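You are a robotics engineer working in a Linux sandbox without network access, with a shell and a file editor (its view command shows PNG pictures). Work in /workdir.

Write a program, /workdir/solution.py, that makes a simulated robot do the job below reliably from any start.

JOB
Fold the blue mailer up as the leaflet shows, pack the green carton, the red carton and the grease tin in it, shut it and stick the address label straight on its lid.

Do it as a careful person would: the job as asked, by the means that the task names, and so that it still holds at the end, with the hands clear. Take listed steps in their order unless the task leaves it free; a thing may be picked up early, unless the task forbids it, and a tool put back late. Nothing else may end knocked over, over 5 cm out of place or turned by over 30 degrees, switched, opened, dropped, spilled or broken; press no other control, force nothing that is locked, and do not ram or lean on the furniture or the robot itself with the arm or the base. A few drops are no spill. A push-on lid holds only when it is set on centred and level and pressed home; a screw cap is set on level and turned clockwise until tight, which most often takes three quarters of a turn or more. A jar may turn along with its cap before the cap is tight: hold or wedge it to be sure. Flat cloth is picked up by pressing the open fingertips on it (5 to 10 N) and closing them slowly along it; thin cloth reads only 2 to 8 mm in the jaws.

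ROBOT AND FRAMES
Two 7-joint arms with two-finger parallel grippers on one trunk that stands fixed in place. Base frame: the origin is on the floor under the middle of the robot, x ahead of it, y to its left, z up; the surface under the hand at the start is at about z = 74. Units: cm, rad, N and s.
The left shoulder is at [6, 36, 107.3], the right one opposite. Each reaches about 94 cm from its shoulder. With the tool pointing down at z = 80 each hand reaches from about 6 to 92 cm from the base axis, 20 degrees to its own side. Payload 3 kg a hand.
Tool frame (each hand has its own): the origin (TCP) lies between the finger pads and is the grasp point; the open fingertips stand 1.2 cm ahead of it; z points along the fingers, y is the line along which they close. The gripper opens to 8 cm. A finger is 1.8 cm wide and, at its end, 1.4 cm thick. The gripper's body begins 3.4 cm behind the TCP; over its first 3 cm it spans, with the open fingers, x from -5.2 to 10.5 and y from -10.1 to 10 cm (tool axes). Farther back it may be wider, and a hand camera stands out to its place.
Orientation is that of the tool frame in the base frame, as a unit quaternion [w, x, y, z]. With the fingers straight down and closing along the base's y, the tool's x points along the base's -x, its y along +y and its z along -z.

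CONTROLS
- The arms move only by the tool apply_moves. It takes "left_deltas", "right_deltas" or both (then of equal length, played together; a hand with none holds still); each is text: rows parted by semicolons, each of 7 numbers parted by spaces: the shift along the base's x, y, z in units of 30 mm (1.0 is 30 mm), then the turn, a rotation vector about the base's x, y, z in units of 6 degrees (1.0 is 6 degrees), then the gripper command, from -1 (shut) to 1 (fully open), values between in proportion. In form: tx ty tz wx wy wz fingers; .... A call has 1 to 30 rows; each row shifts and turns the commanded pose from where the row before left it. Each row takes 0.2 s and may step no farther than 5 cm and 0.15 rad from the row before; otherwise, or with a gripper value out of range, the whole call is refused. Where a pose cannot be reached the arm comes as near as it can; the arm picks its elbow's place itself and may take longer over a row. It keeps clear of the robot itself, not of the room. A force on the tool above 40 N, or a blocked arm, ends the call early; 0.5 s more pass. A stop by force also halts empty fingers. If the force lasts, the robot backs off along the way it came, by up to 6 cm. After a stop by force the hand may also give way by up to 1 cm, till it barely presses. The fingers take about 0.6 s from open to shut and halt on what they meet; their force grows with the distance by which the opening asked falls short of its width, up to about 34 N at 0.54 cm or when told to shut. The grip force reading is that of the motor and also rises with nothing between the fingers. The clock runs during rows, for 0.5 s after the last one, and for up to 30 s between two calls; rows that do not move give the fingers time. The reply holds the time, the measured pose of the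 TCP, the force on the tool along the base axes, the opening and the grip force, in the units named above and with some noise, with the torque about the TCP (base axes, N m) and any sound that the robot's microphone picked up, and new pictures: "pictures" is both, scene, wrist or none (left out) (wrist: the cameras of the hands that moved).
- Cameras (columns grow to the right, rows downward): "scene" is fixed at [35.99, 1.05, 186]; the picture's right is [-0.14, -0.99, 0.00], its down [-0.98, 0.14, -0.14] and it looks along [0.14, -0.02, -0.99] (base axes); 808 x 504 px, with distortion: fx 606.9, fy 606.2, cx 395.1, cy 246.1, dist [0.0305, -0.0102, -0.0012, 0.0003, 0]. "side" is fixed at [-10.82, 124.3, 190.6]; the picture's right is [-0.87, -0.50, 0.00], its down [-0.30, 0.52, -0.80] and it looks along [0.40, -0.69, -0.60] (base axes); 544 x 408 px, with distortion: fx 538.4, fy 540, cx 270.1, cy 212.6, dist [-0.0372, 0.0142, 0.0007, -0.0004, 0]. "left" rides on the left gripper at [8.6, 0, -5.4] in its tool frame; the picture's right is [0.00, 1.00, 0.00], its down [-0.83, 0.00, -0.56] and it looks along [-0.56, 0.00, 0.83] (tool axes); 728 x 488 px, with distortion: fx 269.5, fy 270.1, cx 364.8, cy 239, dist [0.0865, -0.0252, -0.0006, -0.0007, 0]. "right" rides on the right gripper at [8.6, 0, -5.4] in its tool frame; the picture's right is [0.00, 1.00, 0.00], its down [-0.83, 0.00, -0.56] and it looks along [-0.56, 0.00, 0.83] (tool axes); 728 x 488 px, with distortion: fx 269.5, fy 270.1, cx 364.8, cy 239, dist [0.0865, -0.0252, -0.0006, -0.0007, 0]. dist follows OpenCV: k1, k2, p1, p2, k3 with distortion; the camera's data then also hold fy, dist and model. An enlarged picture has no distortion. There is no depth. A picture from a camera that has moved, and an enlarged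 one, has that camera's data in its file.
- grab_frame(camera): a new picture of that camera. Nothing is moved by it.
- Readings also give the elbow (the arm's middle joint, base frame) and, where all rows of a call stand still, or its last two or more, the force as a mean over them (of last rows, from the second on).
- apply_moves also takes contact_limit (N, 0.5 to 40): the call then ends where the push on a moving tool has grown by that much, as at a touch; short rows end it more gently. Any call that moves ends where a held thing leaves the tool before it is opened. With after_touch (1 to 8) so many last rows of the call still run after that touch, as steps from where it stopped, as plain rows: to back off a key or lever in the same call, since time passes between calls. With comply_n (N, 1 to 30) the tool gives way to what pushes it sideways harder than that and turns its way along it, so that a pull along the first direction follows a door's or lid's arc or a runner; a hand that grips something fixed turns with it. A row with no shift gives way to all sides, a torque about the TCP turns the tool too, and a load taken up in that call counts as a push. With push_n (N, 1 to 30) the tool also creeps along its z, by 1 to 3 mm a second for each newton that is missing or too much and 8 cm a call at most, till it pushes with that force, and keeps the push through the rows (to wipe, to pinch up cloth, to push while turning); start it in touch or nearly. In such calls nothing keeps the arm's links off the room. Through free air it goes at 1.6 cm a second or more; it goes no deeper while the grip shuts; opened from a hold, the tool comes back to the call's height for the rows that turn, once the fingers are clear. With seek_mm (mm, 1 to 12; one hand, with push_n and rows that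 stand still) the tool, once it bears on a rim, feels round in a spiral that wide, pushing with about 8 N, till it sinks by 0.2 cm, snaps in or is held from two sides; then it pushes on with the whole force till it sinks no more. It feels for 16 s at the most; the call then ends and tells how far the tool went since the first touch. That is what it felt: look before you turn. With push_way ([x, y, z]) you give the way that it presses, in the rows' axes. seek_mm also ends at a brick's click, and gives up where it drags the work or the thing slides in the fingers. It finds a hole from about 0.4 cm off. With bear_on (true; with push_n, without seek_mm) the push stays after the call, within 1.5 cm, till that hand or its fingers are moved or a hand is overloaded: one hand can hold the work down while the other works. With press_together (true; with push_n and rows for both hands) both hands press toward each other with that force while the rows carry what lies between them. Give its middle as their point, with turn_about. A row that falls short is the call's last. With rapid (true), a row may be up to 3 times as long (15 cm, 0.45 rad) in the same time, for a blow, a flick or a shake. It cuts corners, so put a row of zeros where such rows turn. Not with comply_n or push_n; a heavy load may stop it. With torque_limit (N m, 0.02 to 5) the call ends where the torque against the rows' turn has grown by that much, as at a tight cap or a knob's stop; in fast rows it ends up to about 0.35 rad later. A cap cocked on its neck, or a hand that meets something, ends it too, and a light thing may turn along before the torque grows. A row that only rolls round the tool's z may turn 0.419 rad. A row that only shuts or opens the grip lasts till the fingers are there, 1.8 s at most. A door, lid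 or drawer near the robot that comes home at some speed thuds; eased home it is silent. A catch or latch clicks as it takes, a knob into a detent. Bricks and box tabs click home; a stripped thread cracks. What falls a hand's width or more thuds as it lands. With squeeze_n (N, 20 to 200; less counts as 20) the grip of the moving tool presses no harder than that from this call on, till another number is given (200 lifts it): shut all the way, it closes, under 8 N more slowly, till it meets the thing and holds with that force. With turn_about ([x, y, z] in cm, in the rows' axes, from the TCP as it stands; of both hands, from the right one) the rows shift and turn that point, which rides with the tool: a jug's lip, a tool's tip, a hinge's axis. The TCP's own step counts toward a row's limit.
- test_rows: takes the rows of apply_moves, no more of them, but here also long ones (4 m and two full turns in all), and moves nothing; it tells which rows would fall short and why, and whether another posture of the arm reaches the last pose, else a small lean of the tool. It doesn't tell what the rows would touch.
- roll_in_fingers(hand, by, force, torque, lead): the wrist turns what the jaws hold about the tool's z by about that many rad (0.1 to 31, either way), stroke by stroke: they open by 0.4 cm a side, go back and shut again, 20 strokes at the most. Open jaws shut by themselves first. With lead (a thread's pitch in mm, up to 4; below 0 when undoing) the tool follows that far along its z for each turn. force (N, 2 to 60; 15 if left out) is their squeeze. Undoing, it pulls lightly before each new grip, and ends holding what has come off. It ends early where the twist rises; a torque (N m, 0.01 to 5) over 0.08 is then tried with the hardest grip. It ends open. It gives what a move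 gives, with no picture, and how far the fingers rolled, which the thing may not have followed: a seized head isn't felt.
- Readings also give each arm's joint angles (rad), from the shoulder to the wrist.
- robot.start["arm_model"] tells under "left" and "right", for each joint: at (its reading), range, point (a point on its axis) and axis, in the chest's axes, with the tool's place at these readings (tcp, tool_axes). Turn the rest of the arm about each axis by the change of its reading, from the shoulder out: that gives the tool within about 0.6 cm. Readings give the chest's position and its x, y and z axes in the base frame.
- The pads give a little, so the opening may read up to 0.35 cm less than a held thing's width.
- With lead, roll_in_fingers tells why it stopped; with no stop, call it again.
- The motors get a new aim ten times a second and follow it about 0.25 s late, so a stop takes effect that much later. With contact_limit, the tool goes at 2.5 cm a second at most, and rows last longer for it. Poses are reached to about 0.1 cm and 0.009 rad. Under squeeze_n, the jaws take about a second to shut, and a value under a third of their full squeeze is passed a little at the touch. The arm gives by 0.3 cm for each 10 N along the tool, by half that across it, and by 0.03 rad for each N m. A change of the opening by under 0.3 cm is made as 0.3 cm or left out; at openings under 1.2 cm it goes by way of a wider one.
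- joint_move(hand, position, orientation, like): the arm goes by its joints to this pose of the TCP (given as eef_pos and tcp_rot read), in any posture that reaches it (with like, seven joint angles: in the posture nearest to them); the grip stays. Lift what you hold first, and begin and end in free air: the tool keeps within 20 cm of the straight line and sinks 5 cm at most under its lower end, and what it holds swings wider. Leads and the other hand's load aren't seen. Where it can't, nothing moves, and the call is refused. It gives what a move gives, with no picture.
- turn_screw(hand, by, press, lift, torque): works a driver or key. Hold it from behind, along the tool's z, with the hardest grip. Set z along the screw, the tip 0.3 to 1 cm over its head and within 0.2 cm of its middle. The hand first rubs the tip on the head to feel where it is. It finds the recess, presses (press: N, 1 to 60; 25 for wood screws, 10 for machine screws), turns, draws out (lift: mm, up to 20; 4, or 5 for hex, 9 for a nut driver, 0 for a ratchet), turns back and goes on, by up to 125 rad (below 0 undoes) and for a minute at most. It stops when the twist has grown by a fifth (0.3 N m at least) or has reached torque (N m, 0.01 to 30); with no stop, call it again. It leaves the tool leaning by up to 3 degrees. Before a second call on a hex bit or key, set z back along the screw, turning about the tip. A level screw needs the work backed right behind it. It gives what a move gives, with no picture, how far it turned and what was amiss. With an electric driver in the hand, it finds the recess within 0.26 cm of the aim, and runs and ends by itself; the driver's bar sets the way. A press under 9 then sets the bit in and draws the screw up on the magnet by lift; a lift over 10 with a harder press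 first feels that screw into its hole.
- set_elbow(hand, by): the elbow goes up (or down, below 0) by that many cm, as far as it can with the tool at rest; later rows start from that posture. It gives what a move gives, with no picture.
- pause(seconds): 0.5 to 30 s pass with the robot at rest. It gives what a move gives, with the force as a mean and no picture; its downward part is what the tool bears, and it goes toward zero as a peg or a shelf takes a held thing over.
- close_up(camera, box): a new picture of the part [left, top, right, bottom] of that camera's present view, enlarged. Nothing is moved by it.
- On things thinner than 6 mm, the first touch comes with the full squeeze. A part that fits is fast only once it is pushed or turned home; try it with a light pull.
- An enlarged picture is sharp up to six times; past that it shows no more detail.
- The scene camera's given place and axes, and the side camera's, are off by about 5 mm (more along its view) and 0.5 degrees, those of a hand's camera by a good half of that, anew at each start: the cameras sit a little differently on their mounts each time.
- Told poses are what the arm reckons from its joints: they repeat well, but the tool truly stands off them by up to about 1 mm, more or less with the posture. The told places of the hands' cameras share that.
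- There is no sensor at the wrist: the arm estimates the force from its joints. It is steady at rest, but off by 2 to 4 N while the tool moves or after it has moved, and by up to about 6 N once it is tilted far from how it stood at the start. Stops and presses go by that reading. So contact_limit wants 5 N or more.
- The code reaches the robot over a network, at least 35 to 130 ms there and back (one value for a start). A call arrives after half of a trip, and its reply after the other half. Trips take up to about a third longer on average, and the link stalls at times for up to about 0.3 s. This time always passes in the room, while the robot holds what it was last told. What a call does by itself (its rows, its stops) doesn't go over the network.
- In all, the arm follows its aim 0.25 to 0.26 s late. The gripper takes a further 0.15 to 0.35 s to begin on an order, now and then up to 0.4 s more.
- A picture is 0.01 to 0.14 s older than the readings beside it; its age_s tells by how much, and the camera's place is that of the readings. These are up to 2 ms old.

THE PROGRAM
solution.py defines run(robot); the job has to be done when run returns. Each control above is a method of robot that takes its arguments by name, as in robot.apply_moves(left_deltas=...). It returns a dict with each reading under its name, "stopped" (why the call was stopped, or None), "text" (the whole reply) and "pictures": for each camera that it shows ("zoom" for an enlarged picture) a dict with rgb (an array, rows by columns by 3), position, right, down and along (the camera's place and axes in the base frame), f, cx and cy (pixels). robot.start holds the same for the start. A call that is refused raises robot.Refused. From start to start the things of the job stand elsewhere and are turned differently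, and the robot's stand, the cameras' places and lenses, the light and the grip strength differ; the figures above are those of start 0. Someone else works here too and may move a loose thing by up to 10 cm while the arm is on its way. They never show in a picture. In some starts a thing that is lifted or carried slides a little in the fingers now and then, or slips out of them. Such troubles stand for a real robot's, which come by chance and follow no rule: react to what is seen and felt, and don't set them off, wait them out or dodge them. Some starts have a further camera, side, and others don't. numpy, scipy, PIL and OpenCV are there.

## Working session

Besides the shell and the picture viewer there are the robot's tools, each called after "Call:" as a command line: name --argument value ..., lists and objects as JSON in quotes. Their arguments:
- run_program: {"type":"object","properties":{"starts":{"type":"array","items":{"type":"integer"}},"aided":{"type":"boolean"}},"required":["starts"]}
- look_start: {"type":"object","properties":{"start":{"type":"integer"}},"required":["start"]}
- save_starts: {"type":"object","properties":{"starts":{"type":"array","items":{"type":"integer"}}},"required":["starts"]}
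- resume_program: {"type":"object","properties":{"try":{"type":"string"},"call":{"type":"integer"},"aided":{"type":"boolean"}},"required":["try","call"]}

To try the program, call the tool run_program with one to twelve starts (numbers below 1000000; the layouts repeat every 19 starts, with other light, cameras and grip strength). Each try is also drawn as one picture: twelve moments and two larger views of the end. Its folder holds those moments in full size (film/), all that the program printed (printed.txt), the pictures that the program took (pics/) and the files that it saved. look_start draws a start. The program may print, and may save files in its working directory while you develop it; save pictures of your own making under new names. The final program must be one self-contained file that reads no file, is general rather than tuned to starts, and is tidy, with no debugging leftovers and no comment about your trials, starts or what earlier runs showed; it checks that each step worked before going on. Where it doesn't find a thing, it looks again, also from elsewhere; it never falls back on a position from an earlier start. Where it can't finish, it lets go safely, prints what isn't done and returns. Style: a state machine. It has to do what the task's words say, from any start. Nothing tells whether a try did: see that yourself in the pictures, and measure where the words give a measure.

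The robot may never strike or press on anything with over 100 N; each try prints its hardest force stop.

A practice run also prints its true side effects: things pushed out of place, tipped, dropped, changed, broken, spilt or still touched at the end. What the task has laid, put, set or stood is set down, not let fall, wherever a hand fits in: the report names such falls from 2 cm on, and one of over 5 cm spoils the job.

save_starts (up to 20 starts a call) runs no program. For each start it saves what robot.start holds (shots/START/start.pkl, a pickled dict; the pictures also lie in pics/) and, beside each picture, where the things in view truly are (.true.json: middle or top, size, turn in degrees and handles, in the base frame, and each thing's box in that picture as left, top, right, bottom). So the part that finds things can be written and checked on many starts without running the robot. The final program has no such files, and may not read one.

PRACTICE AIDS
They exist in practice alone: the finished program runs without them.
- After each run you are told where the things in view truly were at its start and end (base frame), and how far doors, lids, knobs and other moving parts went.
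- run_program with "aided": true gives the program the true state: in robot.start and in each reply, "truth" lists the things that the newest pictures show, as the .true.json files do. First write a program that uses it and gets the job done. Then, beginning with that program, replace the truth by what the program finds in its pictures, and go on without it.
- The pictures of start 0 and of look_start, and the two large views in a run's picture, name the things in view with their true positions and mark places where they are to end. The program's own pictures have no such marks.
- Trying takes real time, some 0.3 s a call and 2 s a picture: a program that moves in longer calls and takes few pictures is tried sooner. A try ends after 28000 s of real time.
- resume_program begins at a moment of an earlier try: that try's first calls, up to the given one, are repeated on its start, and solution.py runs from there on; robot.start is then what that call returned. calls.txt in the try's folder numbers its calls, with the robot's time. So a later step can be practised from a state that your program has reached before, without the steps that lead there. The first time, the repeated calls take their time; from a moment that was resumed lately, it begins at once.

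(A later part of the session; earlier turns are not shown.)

```bash
cd /workdir; ls; wc -l dev/f/*; cat dev/f/00_head.py dev/f/10_arms.py
```

```text
__pycache__
dev
pics
runs
shots
solution.py
start0
v
  134 dev/f/00_head.py
  144 dev/f/10_arms.py
   88 dev/f/20_card.py
   57 dev/f/30_eyes.py
   64 dev/f/40_bench.py
  136 dev/f/50_moves.py
  424 dev/f/60_job.py
   71 dev/f/90_dev.py
   58 dev/f/91_truth.py
   17 dev/f/x1.py
 1193 total
"""Folds a roll-end mailer, packs two cartons and a tin in it, shuts it and labels its lid.

Lengths are in cm and angles in degrees. The mailer's own frame has its origin on the table under
the middle of the floor panel, u along the floor's long side, v toward the lid and z up.
"""
import re
from collections import Counter, namedtuple

import cv2
import numpy as np
from scipy.optimize import least_squares
from scipy.spatial.transform import Rotation

TABLE = 74.0
HANDS = ('left', 'right')


class Trouble(Exception):
    """A step did not go as planned."""


# ---------------------------------------------------------------- geometry

def vec(*values):
    return np.array(values, float)


def sin(angle):
    return np.sin(np.radians(angle))


def cos(angle):
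    return np.cos(np.radians(angle))


def wrap(angle, low=-180.0, span=360.0):
    return (angle - low) % span + low


def rot(vector):
    """The rotation matrix of a rotation vector in degrees."""
    return cv2.Rodrigues(np.radians(vec(*vector)))[0]


def rotvec(R):
    return np.degrees(Rotation.from_matrix(R).as_rotvec())


def rot_x(angle):
    return rot((angle, 0, 0))


def rot_y(angle):
    return rot((0, angle, 0))


def rot_z(angle):
    return rot((0, 0, angle))


def rise(height):
    return vec(0, 0, height)


TIP = 1.28          # how far the fingertips stand ahead of the TCP
FINGER = 1.45       # a finger's thickness


class Pose(namedtuple('Pose', 'p R jaws rows', defaults=(1,))):
    """A waypoint: the TCP's place and axes, the opening, and the least number of rows to get there."""

    def shifted(self, du=0.0, dv=0.0, dz=0.0, **changes):
        return self._replace(p=self.p + vec(du, dv, dz), **changes)

    def turned(self, Q, about):
        return self._replace(p=vec(*about) + Q @ (self.p - about), R=Q @ self.R)

    def using(self, jaws, rows=1):
        return self._replace(jaws=jaws, rows=rows)


def tool(azimuth, lean=0.0, roll=0.0):
    """Fingers down, with the hand camera toward the azimuth (0 is +u, 90 is +v).

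    The hand leans toward its camera by lean, and toward the azimuth plus 90 by roll.
    """
    return rot_z(azimuth) @ rot_x(-roll) @ rot_y(lean) @ np.diag([1.0, -1.0, -1.0])


def leaning(azimuth, outward, forward):
    """Like tool, but leaning toward +u and toward -v."""
    return rot((forward, outward, 0)) @ tool(azimuth)


def tips_at(point, R, jaws, rows=1, corner=(0, 0, TIP)):
    """The pose that puts this corner of the fingers (tool axes) at the point."""
    return Pose(vec(*point) - R @ corner, R, jaws, rows)


class Frame:
    """The frame of a thing on the table.

    With side -1 it is mirrored in u and the hands swap parts, so one routine serves both ends of
    the mailer: the hand named work is on the side of +u, the hand named aid on the other.
    """

    def __init__(self, x, y, yaw, side=1):
        self.x, self.y, self.yaw, self.side = x, y, yaw, side
        self.origin = vec(x, y, TABLE)
        self.R = rot_z(yaw) @ np.diag([side, 1, 1])
        self.aid, self.work = HANDS[::side]

    def facing(self, side):
        return Frame(self.x, self.y, self.yaw, side)

    def to_base(self, points):
        return self.origin + np.asarray(points, float) @ self.R.T

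    def from_base(self, points):
        return (np.asarray(points, float) - self.origin) @ self.R

    def place(self, pose):
        return pose._replace(p=self.to_base(pose.p), R=self.R @ pose.R @ np.diag([1, self.side, 1]))

    def take(self, pose):
        """The reverse of place."""
        return pose._replace(p=self.from_base(pose.p), R=self.R.T @ pose.R @ np.diag([1, self.side, 1]))

    def offset_from(self, other, radius=10.0):
        """About how far a point at that radius has gone between the two frames."""
        turn = np.radians(abs(wrap(self.yaw - other.yaw)))
        return np.hypot(self.x - other.x, self.y - other.y) + radius * turn


# ---------------------------------------------------------------- the arms

DOWN = tool(180)
PARK = {'left': Pose(vec(58, 38, 108), tool(90, 22), None),
        'right': Pose(vec(58, -38, 108), tool(-90, 22), None)}
PARK_JOINTS = (-0.1, -0.05, -0.05, 2.12, 0.4, 1.17, -1.9)
MID_YAW = {'left': -75.0, 'right': 75.0}        # the middle of each wrist's range
FAST = dict(step=4.5, turn=8.0)


def split_turn(R, hand):
    """An orientation as a lean (two numbers) and a yaw inside the wrist's range."""
    axis = np.cross(rise(-1), R[:, 2])
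    size = np.linalg.norm(axis)
    lean = axis / max(size, 1e-9) * np.degrees(np.arctan2(size, -R[2, 2]))
    Q = rot(-lean) @ R @ DOWN.T
    return vec(lean[0], lean[1], wrap(np.degrees(np.arctan2(Q[1, 0], Q[0, 0])), MID_YAW[hand] - 180))


def join_turn(parts):
    return rot((parts[0], parts[1], 0)) @ rot_z(parts[2]) @ DOWN


class Arms:
    """Plays paths of waypoints (base frame) and keeps the newest readings."""

    def __init__(self, robot):
        self.robot = robot
        self.now = dict(robot.start)
        self.aim = {hand: self.pose(hand) for hand in HANDS}
        self.clicks = 0

    def call(self, control, **args):
        try:
            reply = getattr(self.robot, control)(**args)
        except self.robot.Refused as refusal:
            raise Trouble(f'{control} was refused: {refusal}') from None
        self.now.update(reply)
        self.clicks += sum(line.count('click') for line in re.findall(r'heard:.*', reply['text']))
        return reply

    def pose(self, hand):
        w, x, y, z = self.now[hand + '_tcp_rot']
        return Pose(vec(*self.now[hand + '_eef_pos']), Rotation.from_quat([x, y, z, w]).as_matrix(),
                    self.opening(hand))

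    def tips(self, hand):
        pose = self.pose(hand)
        return pose.p + pose.R[:, 2] * TIP

    def opening(self, hand):
        return self.now[hand + '_opening']

    def force(self, hand):
        return vec(*self.now[hand + '_force'])

    def wait(self, seconds):
        self.call('pause', seconds=seconds)

    def move(self, paths, step=3.0, turn=6.9, holding=False):
        """Plays the hands' paths together, waypoint by waypoint; raises Trouble if they are held up."""
        hitches = 0
        while any(paths.values()):
            rows = self.interpolate(paths, step, turn)
            reply = self.play({hand: poses[:30] for hand, poses in rows.items()})
            stop, done = reply['stopped'] or '', 30
            short = re.search(r'\(row (\d+): [^;]*; short by ([\d.]+) cm', reply['text'])
            slid = re.search(r'row (\d+).*left the tool', stop)
            if stop or short or not all(self.on_aim(hand) for hand in rows):
                hitches += 1
                self.settle(rows)
                if slid and not holding:                        # only a flap slid off a finger
                    done = int(slid.group(1))
                elif short and not stop and float(short.group(2)) < 3:      # skirt what is out of reach
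                    done = int(short.group(1))
                elif stop or short:
                    raise Trouble(stop or 'a hand cannot reach its aim')
                else:
                    done = min(30, max(map(len, rows.values())) - 1)
                if hitches > 8:
                    raise Trouble('a hand does not get to its aim')
            paths = {hand: poses[done:] for hand, poses in rows.items()}

    def touch_down(self, hand, pose, limit=7.0):
        """Goes straight toward the pose till the hand, or what it holds, bears on something."""
        rows = self.interpolate({hand: [pose]}, 0.15, 3.0)
        if self.play({hand: rows[hand][:30]}, contact_limit=limit)['stopped']:
            self.settle([hand])

    def play(self, rows, **limits):
        return self.call('apply_moves', **limits, **{
            hand + '_deltas': ';'.join(self.row(hand, pose) for pose in poses) for hand, poses in rows.items()})

    def settle(self, hands):
        """After a stop the robot goes on from where the hands are."""
        for hand in hands:
            self.aim[hand] = self.pose(hand)._replace(jaws=self.aim[hand].jaws)

    def on_aim(self, hand):
        miss = np.linalg.norm(self.pose(hand).p - self.aim[hand].p)
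        return miss < 0.45 + 0.035 * np.linalg.norm(self.force(hand))

    def interpolate(self, paths, step, turn):
        rows = {hand: [self.aim[hand]] for hand in paths}
        for index in range(max(map(len, paths.values()))):
            legs, count = {}, 1
            for hand, path in paths.items():
                start, goal = rows[hand][-1], path[min(index, len(path) - 1)]
                first = split_turn(start.R, hand)
                change = split_turn(goal.R, hand) - first
                swing = 20 * max(np.linalg.norm(rotvec(join_turn(first + change * (t + 0.05))
                                                       @ join_turn(first + change * t).T))
                                 for t in (0, 0.5, 0.95))
                count = max(count, np.linalg.norm(goal.p - start.p) / step, swing / turn,
                            goal.rows if index < len(path) else 1)
                legs[hand] = start, goal, first, change
            count = int(np.ceil(count - 0.01))
            for hand, (start, goal, first, change) in legs.items():
                jaws = start.jaws if goal.jaws is None else goal.jaws
                rows[hand] += [Pose(start.p + (goal.p - start.p) * t, join_turn(first + change * t), jaws)
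                               for t in np.arange(1, count + 1) / count]
        return {hand: poses[1:] for hand, poses in rows.items()}

    def row(self, hand, pose):
        last = self.aim[hand]
        shift, turn = np.round(pose.p - last.p, 2), np.round(rotvec(pose.R @ last.R.T), 2)
        self.aim[hand] = Pose(last.p + shift, rot(turn) @ last.R, pose.jaws)
        fingers = np.clip(pose.jaws / 4 - 1, -1, 1)
        return ' '.join(f'{number:.5f}' for number in (*shift / 3, *turn / 6, fingers))

    def park(self, hands=HANDS):
        """Takes the hands up beside the work, their cameras on it and their elbows high."""
        self.move({hand: [PARK[hand]] for hand in hands}, **FAST)
        for hand in hands:
            if np.abs(vec(*self.now[hand + '_joint angles']) - PARK_JOINTS)[[1, 4, 6]].max() > 0.07:
                self.straighten(hand)

    def straighten(self, hand):
        x, y, z, w = Rotation.from_matrix(PARK[hand].R).as_quat()
        self.call('joint_move', hand=hand, position=PARK[hand].p.tolist(), orientation=[w, x, y, z],
                  like=list(PARK_JOINTS))
        self.settle([hand])
```

```bash
cd /workdir; cat dev/f/20_card.py dev/f/30_eyes.py dev/f/40_bench.py
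```

```text
# ---------------------------------------------------------------- the mailer's blank

CARD = 0.3
HALF_DEPTH = 5.66       # from the floor's middle to the front and back creases
WALL = 6.9              # the front wall's height
RIDGE = 23.53           # the tuck flap's crease on the blank
RIM = 7.05              # the height of the shut lid
END = {1: 'right', -1: 'left'}

Panel = namedtuple('Panel', 'parent hinge outward outline')


def blank_panels():
    """Each panel: what it hangs on, a point of its crease, its way out from there, its flat outline."""
    def both(half):
        return np.array(half + [(-u, v) for u, v in reversed(half)])

    panels = {
        'floor': Panel(None, None, None, both([(9.83, -5.66), (9.83, 5.66)])),
        'front': Panel('floor', (0, -5.66), (0, -1), both([(9.58, -5.66), (9.58, -12.56)])),
        'back': Panel('floor', (0, 5.66), (0, 1), both([(9.58, 5.66), (9.58, 12.6)])),
        'lid': Panel('back', (0, 12.59), (0, 1), both([(8.8, 12.59), (8.8, 23.58)])),
        'tuck': Panel('lid', (0, RIDGE), (0, 1), both([(8.26, RIDGE), (8.26, 27.7), (7.6, 29.2), (6.1, 29.88)]))}
    ear = [(9.48, 12.38), (12.3, 12.2), (14.8, 10.8), (14.8, 6.35), (14.35, 5.96), (9.48, 5.96)]
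    wing = [(8.7, 12.83), (9.7, 12.95), (10.7, 13.35), (11.8, 14.05), (12.9, 15.1), (14.72, 17.5),
            (14.72, 20.8), (8.7, 22.93)]
    for sign, end in END.items():
        for name, parent, outline in (
                ('outer', 'floor', [(9.83, -5.8), (16.85, -5.8), (16.85, 5.8), (9.83, 5.8)]),
                ('top', end + ' outer', [(16.73, -5.42), (17.41, -5.4), (17.41, 5.4), (16.73, 5.42)]),
                ('inner', end + ' top', [(17.41, -5.4), (24.16, -5.1), (24.16, 5.1), (17.41, 5.4)]),
                ('front ear', 'front', [(u, -v) for u, v in ear]),
                ('back ear', 'back', ear),
                ('wing', 'lid', wing)):
            panels[f'{end} {name}'] = Panel(parent, (sign * outline[0][0], 0), (sign, 0),
                                            np.array(outline) * (sign, 1))
    return panels


PANELS = blank_panels()


def placement(name, folds):
    """The turn and shift that take a panel from the flat blank into the mailer's frame."""
    panel = PANELS[name]
    if panel.parent is None:
        return np.eye(3), np.zeros(3)
    R, t = placement(panel.parent, folds)
    hinge = vec(*panel.hinge, CARD / 2)
    Q = rot(vec(panel.outward[1], -panel.outward[0], 0) * folds.get(name, 0.0))
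    return R @ Q, t + R @ (hinge - Q @ hinge)


def on_panel(name, folds, u, v, depth=0.0):
    """Where a point of the flat blank is once folded; depth 0 is the face that ends up outside."""
    R, t = placement(name, folds)
    return R @ vec(u, v, depth) + t


def finger_points(jaws, fingers):
    """The fingers' edges in the tool frame, from the tips back."""
    z = np.arange(TIP, -2.6, -0.1)
    half_width = np.interp(-z, [-TIP, -0.93, 0.67, 2.57], [0.55, 0.87, 0.87, 1.0])
    thickness = np.interp(-z, [0.67, 2.57], [FINGER, 2.8])
    return np.array([[sx * half_width[i], sy * (jaws / 2 + outer * thickness[i]), z[i]]
                     for i in range(len(z)) for sy in fingers for sx in (-1, 1) for outer in (0, 1)])


def touching(name, folds, R, jaws, along, lever, rows=2, gap=0.0, fingers=(1,)):
    """The pose at which the fingers bear on a panel's outer face.

    The fingertip's nearest corner is lever from the crease, and its middle at along on the crease.
    """
    panel = PANELS[name]
    out = vec(*panel.outward, 0)
    crease = np.abs(np.cross(out, rise(1)))
    hinge = vec(*panel.hinge, 0) @ out
    Q, t = placement(name, folds)
    points = finger_points(jaws, fingers) @ R.T @ Q
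    tip = points[:4 * len(fingers)]
    p = out * (hinge + lever - (tip @ out).min()) + crease * (along - (tip @ crease).mean())
    points = points + p
    span = panel.outline @ crease[:2]
    over = ((points @ out <= (panel.outline @ out[:2]).max())
            & (points @ crease >= span.min()) & (points @ crease <= span.max()))
    return Pose(Q @ (p - rise(points[over, 2].max() + gap)) + t, R, jaws, rows)


# ---------------------------------------------------------------- seeing

class View:
    """A picture with its camera. The correction is the mount's error: a shift and a turn in the camera's axes."""

    def __init__(self, picture, camera):
        self.camera, self.rgb = camera, picture['rgb']
        self.told_position = vec(*picture['position'])
        self.told_axes = np.array([picture['right'], picture['down'], picture['along']], float)
        self.focal = vec(picture['f'], picture.get('fy', picture['f']))
        self.centre = vec(picture['cx'], picture['cy'])
        self.dist = vec(*picture['dist']) if picture.get('dist') is not None else np.zeros(5)
        self.correct(np.zeros(6))

    def correct(self, correction):
        self.position = self.told_position + correction[:3] @ self.told_axes
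        self.axes = rot(correction[3:]) @ self.told_axes
        return self

    def project(self, points):
        """Pixels of points in the base frame; far outside the picture for those behind the camera."""
        seen = (np.asarray(points, float) - self.position) @ self.axes.T
        flat = seen[..., :2] / np.maximum(seen[..., 2:], 1e-3)
        x, y = flat[..., 0], flat[..., 1]
        k1, k2, p1, p2, k3 = self.dist
        r2 = x * x + y * y
        gain = 1 + r2 * (k1 + r2 * (k2 + r2 * k3))
        bent = np.stack([x * gain + 2 * p1 * x * y + p2 * (r2 + 2 * x * x),
                         y * gain + p1 * (r2 + 2 * y * y) + 2 * p2 * x * y], -1)
        return np.where(r2[..., None] < 2.6, self.centre + self.focal * bent, -1e4)


class Eyes:
    def __init__(self, arms):
        self.arms = arms
        self.corrections = {camera: np.zeros(6) for camera in ('scene',) + HANDS}
        self.overhead = View(arms.now['pictures']['scene'], 'scene')

    def view(self, camera):
        picture = self.arms.call('grab_frame', camera=camera)['pictures'][camera]
        return View(picture, camera).correct(self.corrections[camera])

    def close_view(self, point, radius):
        """An enlarged picture from the scene camera round that point."""
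        height, width = self.overhead.rgb.shape[:2]
        x, y = self.overhead.project(point)
        size = self.overhead.focal[0] * radius / np.linalg.norm(point - self.overhead.position)
        box = np.clip([x - 1.3 * size, y - size, x + 1.3 * size, y + size], 0, [width, height] * 2)
        picture = self.arms.call('close_up', camera='scene', box=[int(edge) for edge in box])['pictures']['zoom']
        return View(picture, 'scene').correct(self.corrections['scene'])

    def views_of(self, frame, folds):
        flat = min(folds['left outer'], folds['right outer']) < 45
        centre = frame.to_base((0, 6 if folds['back'] < 45 else 2, 5))
        return [self.close_view(centre, 27 if flat else 18)] + [self.view(hand) for hand in HANDS]


# ---------------------------------------------------------------- where to work

Thing = namedtuple('Thing', 'top yaw')                      # the middle of its top, and how it is turned
Block = namedtuple('Block', 'frame half_u half_v')          # something that stands on the table

# For each step: the least and the wanted distance behind the table's edge, the most x that the arms
# are good for, the wanted y, and the boxes (u0, u1, v0, v1) that the mailer and the hands sweep
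# at the height of the order board and at that of the label feeder.
Stage = namedtuple('Stage', 'least wanted most y low high')
FLAT_BLANK = [(-24.2, 24.2, -6, 6), (-15, 17, -6, 30)]
STAGES = {
    'back wall': Stage(7, 19, 50.5, 3, FLAT_BLANK, FLAT_BLANK),
    'left wall': Stage(13, 30, 60, 3, [(-26, 0, -6, 21), (-29, 0, -3, 1)], [(0, 24.2, -6, 6)]),
    'right wall': Stage(13, 30, 60, 10, [(-10, 0, -6, 6)], [(0, 34, -11, 17), (0, 25, 0, 24), (0, 40, -3, 2)]),
    'packing': Stage(13, 28, 58, 0, [(-20, 0, -6, 6)], [(0, 16, -20, 10)]),
}


def box_points(u0, u1, v0, v1):
    u, v = np.meshgrid(np.linspace(u0, u1, 16), np.linspace(v0, v1, 8))
    return np.stack([u.ravel(), v.ravel(), np.zeros(u.size)], -1)


def clearance(points, block):
    """How far the nearest of the points (last but one axis) keeps from the block; negative inside."""
    beyond = np.abs(block.frame.from_base(points)[..., :2]) - (block.half_u, block.half_v)
    return (np.linalg.norm(np.maximum(beyond, 0), axis=-1) + np.minimum(beyond.max(-1), 0)).min(-1)


class Bench:
    """The table's front edge and what stands beside the mailer."""

    def __init__(self, edge, board, feeder):
        self.edge, self.board, self.feeder = edge, board, feeder

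    def place_for(self, step, side):
        """The square place for that step that keeps best clear of the board and the feeder."""
        stage = STAGES[step]
        wanted = vec(min(self.edge + stage.wanted, stage.most), stage.y)
        x, y = np.meshgrid(np.arange(max(self.edge + stage.least, wanted[0] - 7), wanted[0] + 2.1, 0.5),
                           np.arange(-14, 26, 0.5))
        places = np.stack([x.ravel(), y.ravel(), np.zeros(x.size)], -1)
        stretch = np.maximum(places[:, 0] + 0.44 * (places[:, 1] - stage.y) - stage.most, 0)
        cost = (self.crowding(places, -90, stage.low, stage.high) + 0.2 * stretch ** 2
                + 0.03 * (places[:, 0] - wanted[0]) ** 2 + 0.004 * (places[:, 1] - wanted[1]) ** 2)
        return Frame(*places[cost.argmin(), :2], -90, side)

    def push_for(self, frame, need):
        """The shift in u and v that brings the flat blank so much nearer to the edge, clear of the rest."""
        slants = np.linspace(-0.6, 0.6, 13)
        shifts = np.stack([slants, -np.ones(13), np.zeros(13)], -1)
        shifts *= need / -(shifts @ frame.R[0])[:, None]
        cost = self.crowding(frame.to_base(shifts), frame.yaw, FLAT_BLANK, FLAT_BLANK) + 2 * slants ** 2
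        return shifts[cost.argmin(), :2]

    def crowding(self, places, yaw, low, high):
        """For each place, a cost that grows as the boxes come nearer to the board or the feeder."""
        cost = 0
        for boxes, block in ((low, self.board), (high, self.feeder)):
            points = np.vstack([box_points(*box) for box in boxes]) @ rot_z(yaw).T
            cost = cost + np.maximum(2.5 - clearance(places[:, None] + points, block), 0) ** 2
        return cost
```

```bash
cd /workdir; cat dev/f/50_moves.py
```

```text
# ---------------------------------------------------------------- ways of the hands, in the mailer's frame
# They are written for the end at +u; a mirrored frame makes them serve the other end.

def ease_down(pose, depth):
    """Comes down to a pose that just touches, and on by depth, slowly enough not to strike."""
    return [pose.shifted(dz=3), pose.shifted(dz=0.9), pose.shifted(dz=0.4, rows=3), pose.shifted(dz=0.4),
            pose.shifted(dz=-depth, rows=int(np.ceil((0.4 + depth) / 0.05)))]


def hold_down(u, v, azimuth, lean, roll=0.0, jaws=8.0, depth=0.45):
    """The hover, the way down and the way up of a hand that pins flat card to the table."""
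    R, toward = tool(azimuth, lean, roll), vec(cos(azimuth), sin(azimuth), 0)
    touch = tips_at((u, v, 0.15 + FINGER * sin(roll)), R, jaws, corner=(0.85, 0, TIP))
    down = ease_down(touch, depth + 0.15)
    down[-1] = down[-1].shifted(*(-0.25 * (depth + 0.15) * toward))      # the leaning hand gives sideways
    return touch.shifted(dz=12), down, [touch.shifted(dz=0.5, rows=3), touch.shifted(dz=12)]


def front_wall_path(angle):
    """Shut fingers get under the front wall, which stands at that angle, and fold it well past upright."""
    def under_edge(fold, reach, rows=3, back=0.0):
        edge = (6.5, -HALF_DEPTH - WALL * cos(fold) - back, WALL * sin(fold))
        return tips_at(edge, tool(-90, 17), 0, rows, corner=(-0.87, 0, TIP - reach))

    def on_face(fold, lean, lever, rows=3, gap=0.0):
        return touching('front', {'front': fold}, tool(-90, lean), 0, 6.5, lever, rows, gap, (1, -1))

    if angle < 55:
        fold = [under_edge(angle, -3, 1, 2), under_edge(angle, 1.9, 2, 1), under_edge(angle, 1.9, 2, 0.3)]
        fold += [under_edge(*leg) for leg in ((8, 1.7, 4), (20, 1.45), (30, 1.25), (45, 1.0), (60, 1.2))
                 if leg[0] > angle]
    else:
        fold = [on_face(60, 20, 5.5, 3, 1.0).shifted(dz=4), on_face(60, 20, 5.5, 3, 1.0)]
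    fold += [on_face(a, lean, 5.5) for a, lean in ((75, 22), (90, 25), (110, 30), (125, 30), (135, 30))]
    fold += [on_face(a, 30, -3.9 / cos(a)) for a in (140, 146, 152)]
    back = [on_face(a, lean, 5.2, 2) for a, lean in ((135, 30), (120, 30), (100, 25), (85, 22), (70, 20))]
    return fold, back + [tips_at((9, -9.5, 9.5), tool(-90, 10), 0)]


def wall_grip(front, u, lean, height=5.5):
    """The pose in which the aid hand pinches the front wall from above."""
    return Pose(on_panel('front', {'front': front}, u, -HALF_DEPTH - height, CARD / 2),
                rot_x(90 - front) @ tool(180, lean), 0)


def floor_raised(grip, angles):
    """Ways of the hand on the front wall that swing the floor up about the back crease."""
    return [grip.turned(rot_x(0.35 * angle), (0, -HALF_DEPTH, CARD / 2))
            .turned(rot_x(-angle), (0, HALF_DEPTH, CARD / 2)).using(0, 2) for angle in angles]


def behind_tuck(back, lever=4.0, rows=2, gap=0.0):
    """Shut fingers behind the tuck flap, which hold the back wall and the lid at that angle."""
    folds = {'back': back, 'lid': np.interp(back, (40, 80), (0, 12)), 'tuck': 3}
    return touching('tuck', folds, tool(0, 18), 0, 4, lever, rows, gap, (1, -1))


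def on_back_ear(ear, back, rows=2, gap=0.0):
    """One open finger behind the back ear. The push also raises a back wall that leans."""
    azimuth, outward, forward, along, lever, raised = (
        np.interp(ear, (0, 20, 35, 50, 65, 90, 120, 140), column) for column in (
            (-5, -30, -52, -75, -92, -103, -108, -108), (28, 26, 21, 15, 10, 6, 2, 0),
            (3, 10, 12, 12, 12, 14, 16, 18), (8.8, 8.8, 9.2, 9.6, 9.8, 10, 10, 10),
            (4, 4, 4, 4, 3.9, 3.8, 3.8, 3.8), (2, 9, 10, 10, 8, 3, -1, -4)))
    folds = {'back': back + raised * (back < 85), 'right back ear': ear}
    return touching('right back ear', folds, leaning(azimuth, outward, forward), 8, along, lever, rows, gap)


def on_front_ear(ear, rows=2, gap=0.0):
    return touching('right front ear', {'front': 89, 'right front ear': ear}, tool(-90), 8, -9.0, 3.3, rows, gap)


def under_side(u, rows=2):
    return tips_at((u, -1, 4.35), tool(-90, 0, 28), 0, rows, corner=(0, FINGER, TIP))


def on_inner_wall(outer, roll_in, roll, lever, jaws=0.0, rows=2):
    folds = {'right outer': outer, 'right top': roll_in / 2, 'right inner': roll_in / 2}
    return touching('right inner', folds, tool(-90, 0, roll), jaws, 0, lever, rows)


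def astride_side(u, z, roll, jaws, width=None, rows=3):
    """The jaws astride the side wall, with the outer finger's pad at (u, z)."""
    width = jaws if width is None else width
    setback = 2.2 if roll < 0 else 0.0
    return tips_at((u, 0, z + setback), tool(-90, 0, roll), jaws, rows, corner=(0, -width / 2, TIP - setback))


def behind_far_wing(back, rows=3, gap=0.0):
    """The aid hand's shut fingers behind the lid's wing, where they push the back wall upright."""
    point = on_panel('left wing', {'back': back}, -13, 18.8) + vec(0, FINGER + gap, 0)
    return tips_at(point, tool(180, 15), 0, rows)


def on_wing(wing, rows=2, gap=0.0):
    azimuth, outward, forward = (
        np.interp(wing, (0, 30, 60, 90, 120, 160), column) for column in (
            (-55, -70, -90, -95, -97, -97), (12, 9, 5, 0, 0, 0), (0, 3, 6, 10, 15, 22)))
    return touching('right wing', {'back': 89.5, 'right wing': wing}, leaning(azimuth, outward, forward),
                    8, 18.8, 4.4, rows, gap)


def tuck_pinch(tuck, jaws=0.0, rows=2, off=0.0):
    point = on_panel('tuck', {'back': 89.5, 'tuck': tuck}, 5, 28.6 + off, CARD / 2)
    return Pose(point, rot_x(tuck) @ tool(0), jaws, rows)


def on_tuck_edge(tuck, rows=2, above=0.0):
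    """The front finger on the tuck flap's edge, the other behind the lid."""
    folds = {'back': 89.5, 'lid': np.interp(tuck, (25, 45, 90), (0, 2, 5)), 'tuck': tuck}
    return tips_at(on_panel('tuck', folds, 0, 29.88) + rise(above), tool(0), 6.3, rows, corner=(0, 4.05, TIP))


def astride_ridge(lid, tuck, tilt, slack=0.0, reach=1.0, rows=3):
    """The jaws astride the tuck crease: one fingertip on the tuck flap, the other on the lid."""
    ridge = on_panel('lid', {'back': 89.5, 'lid': lid}, 0, RIDGE, CARD / 2)
    slope = lid - 0.5 - tilt
    flap = 180 - slope - tuck
    depth = reach * min(4.3 * cos(slope), 5.2 * cos(flap))
    front = -(depth * sin(max(flap, 0)) + CARD / 2) / cos(flap)
    rear = (depth * sin(slope) + CARD / 2) / cos(slope) + slack
    tips = ridge + rot_x(tilt) @ vec(0, (front + rear) / 2, -depth)
    return tips_at(tips, rot_x(tilt) @ tool(0), rear - front, rows)


def on_lid(lid, jaws, rows=3):
    """The rear fingertip on the lid, 4.3 cm behind the tuck crease."""
    point = on_panel('lid', {'back': 89.5, 'lid': lid}, 0, RIDGE - 4.3)
    return tips_at(point, tool(0), jaws, rows, corner=(0, -jaws / 2, TIP))


def label_pinch(u, v, z, pitch, jaws, rows=3):
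    """The fingers pitched toward +v, with the lower one's tip at (u, v, z)."""
    return tips_at((u, v, z), rot_x(90 - pitch) @ tool(0), jaws, rows, corner=(0, jaws / 2, TIP))
```

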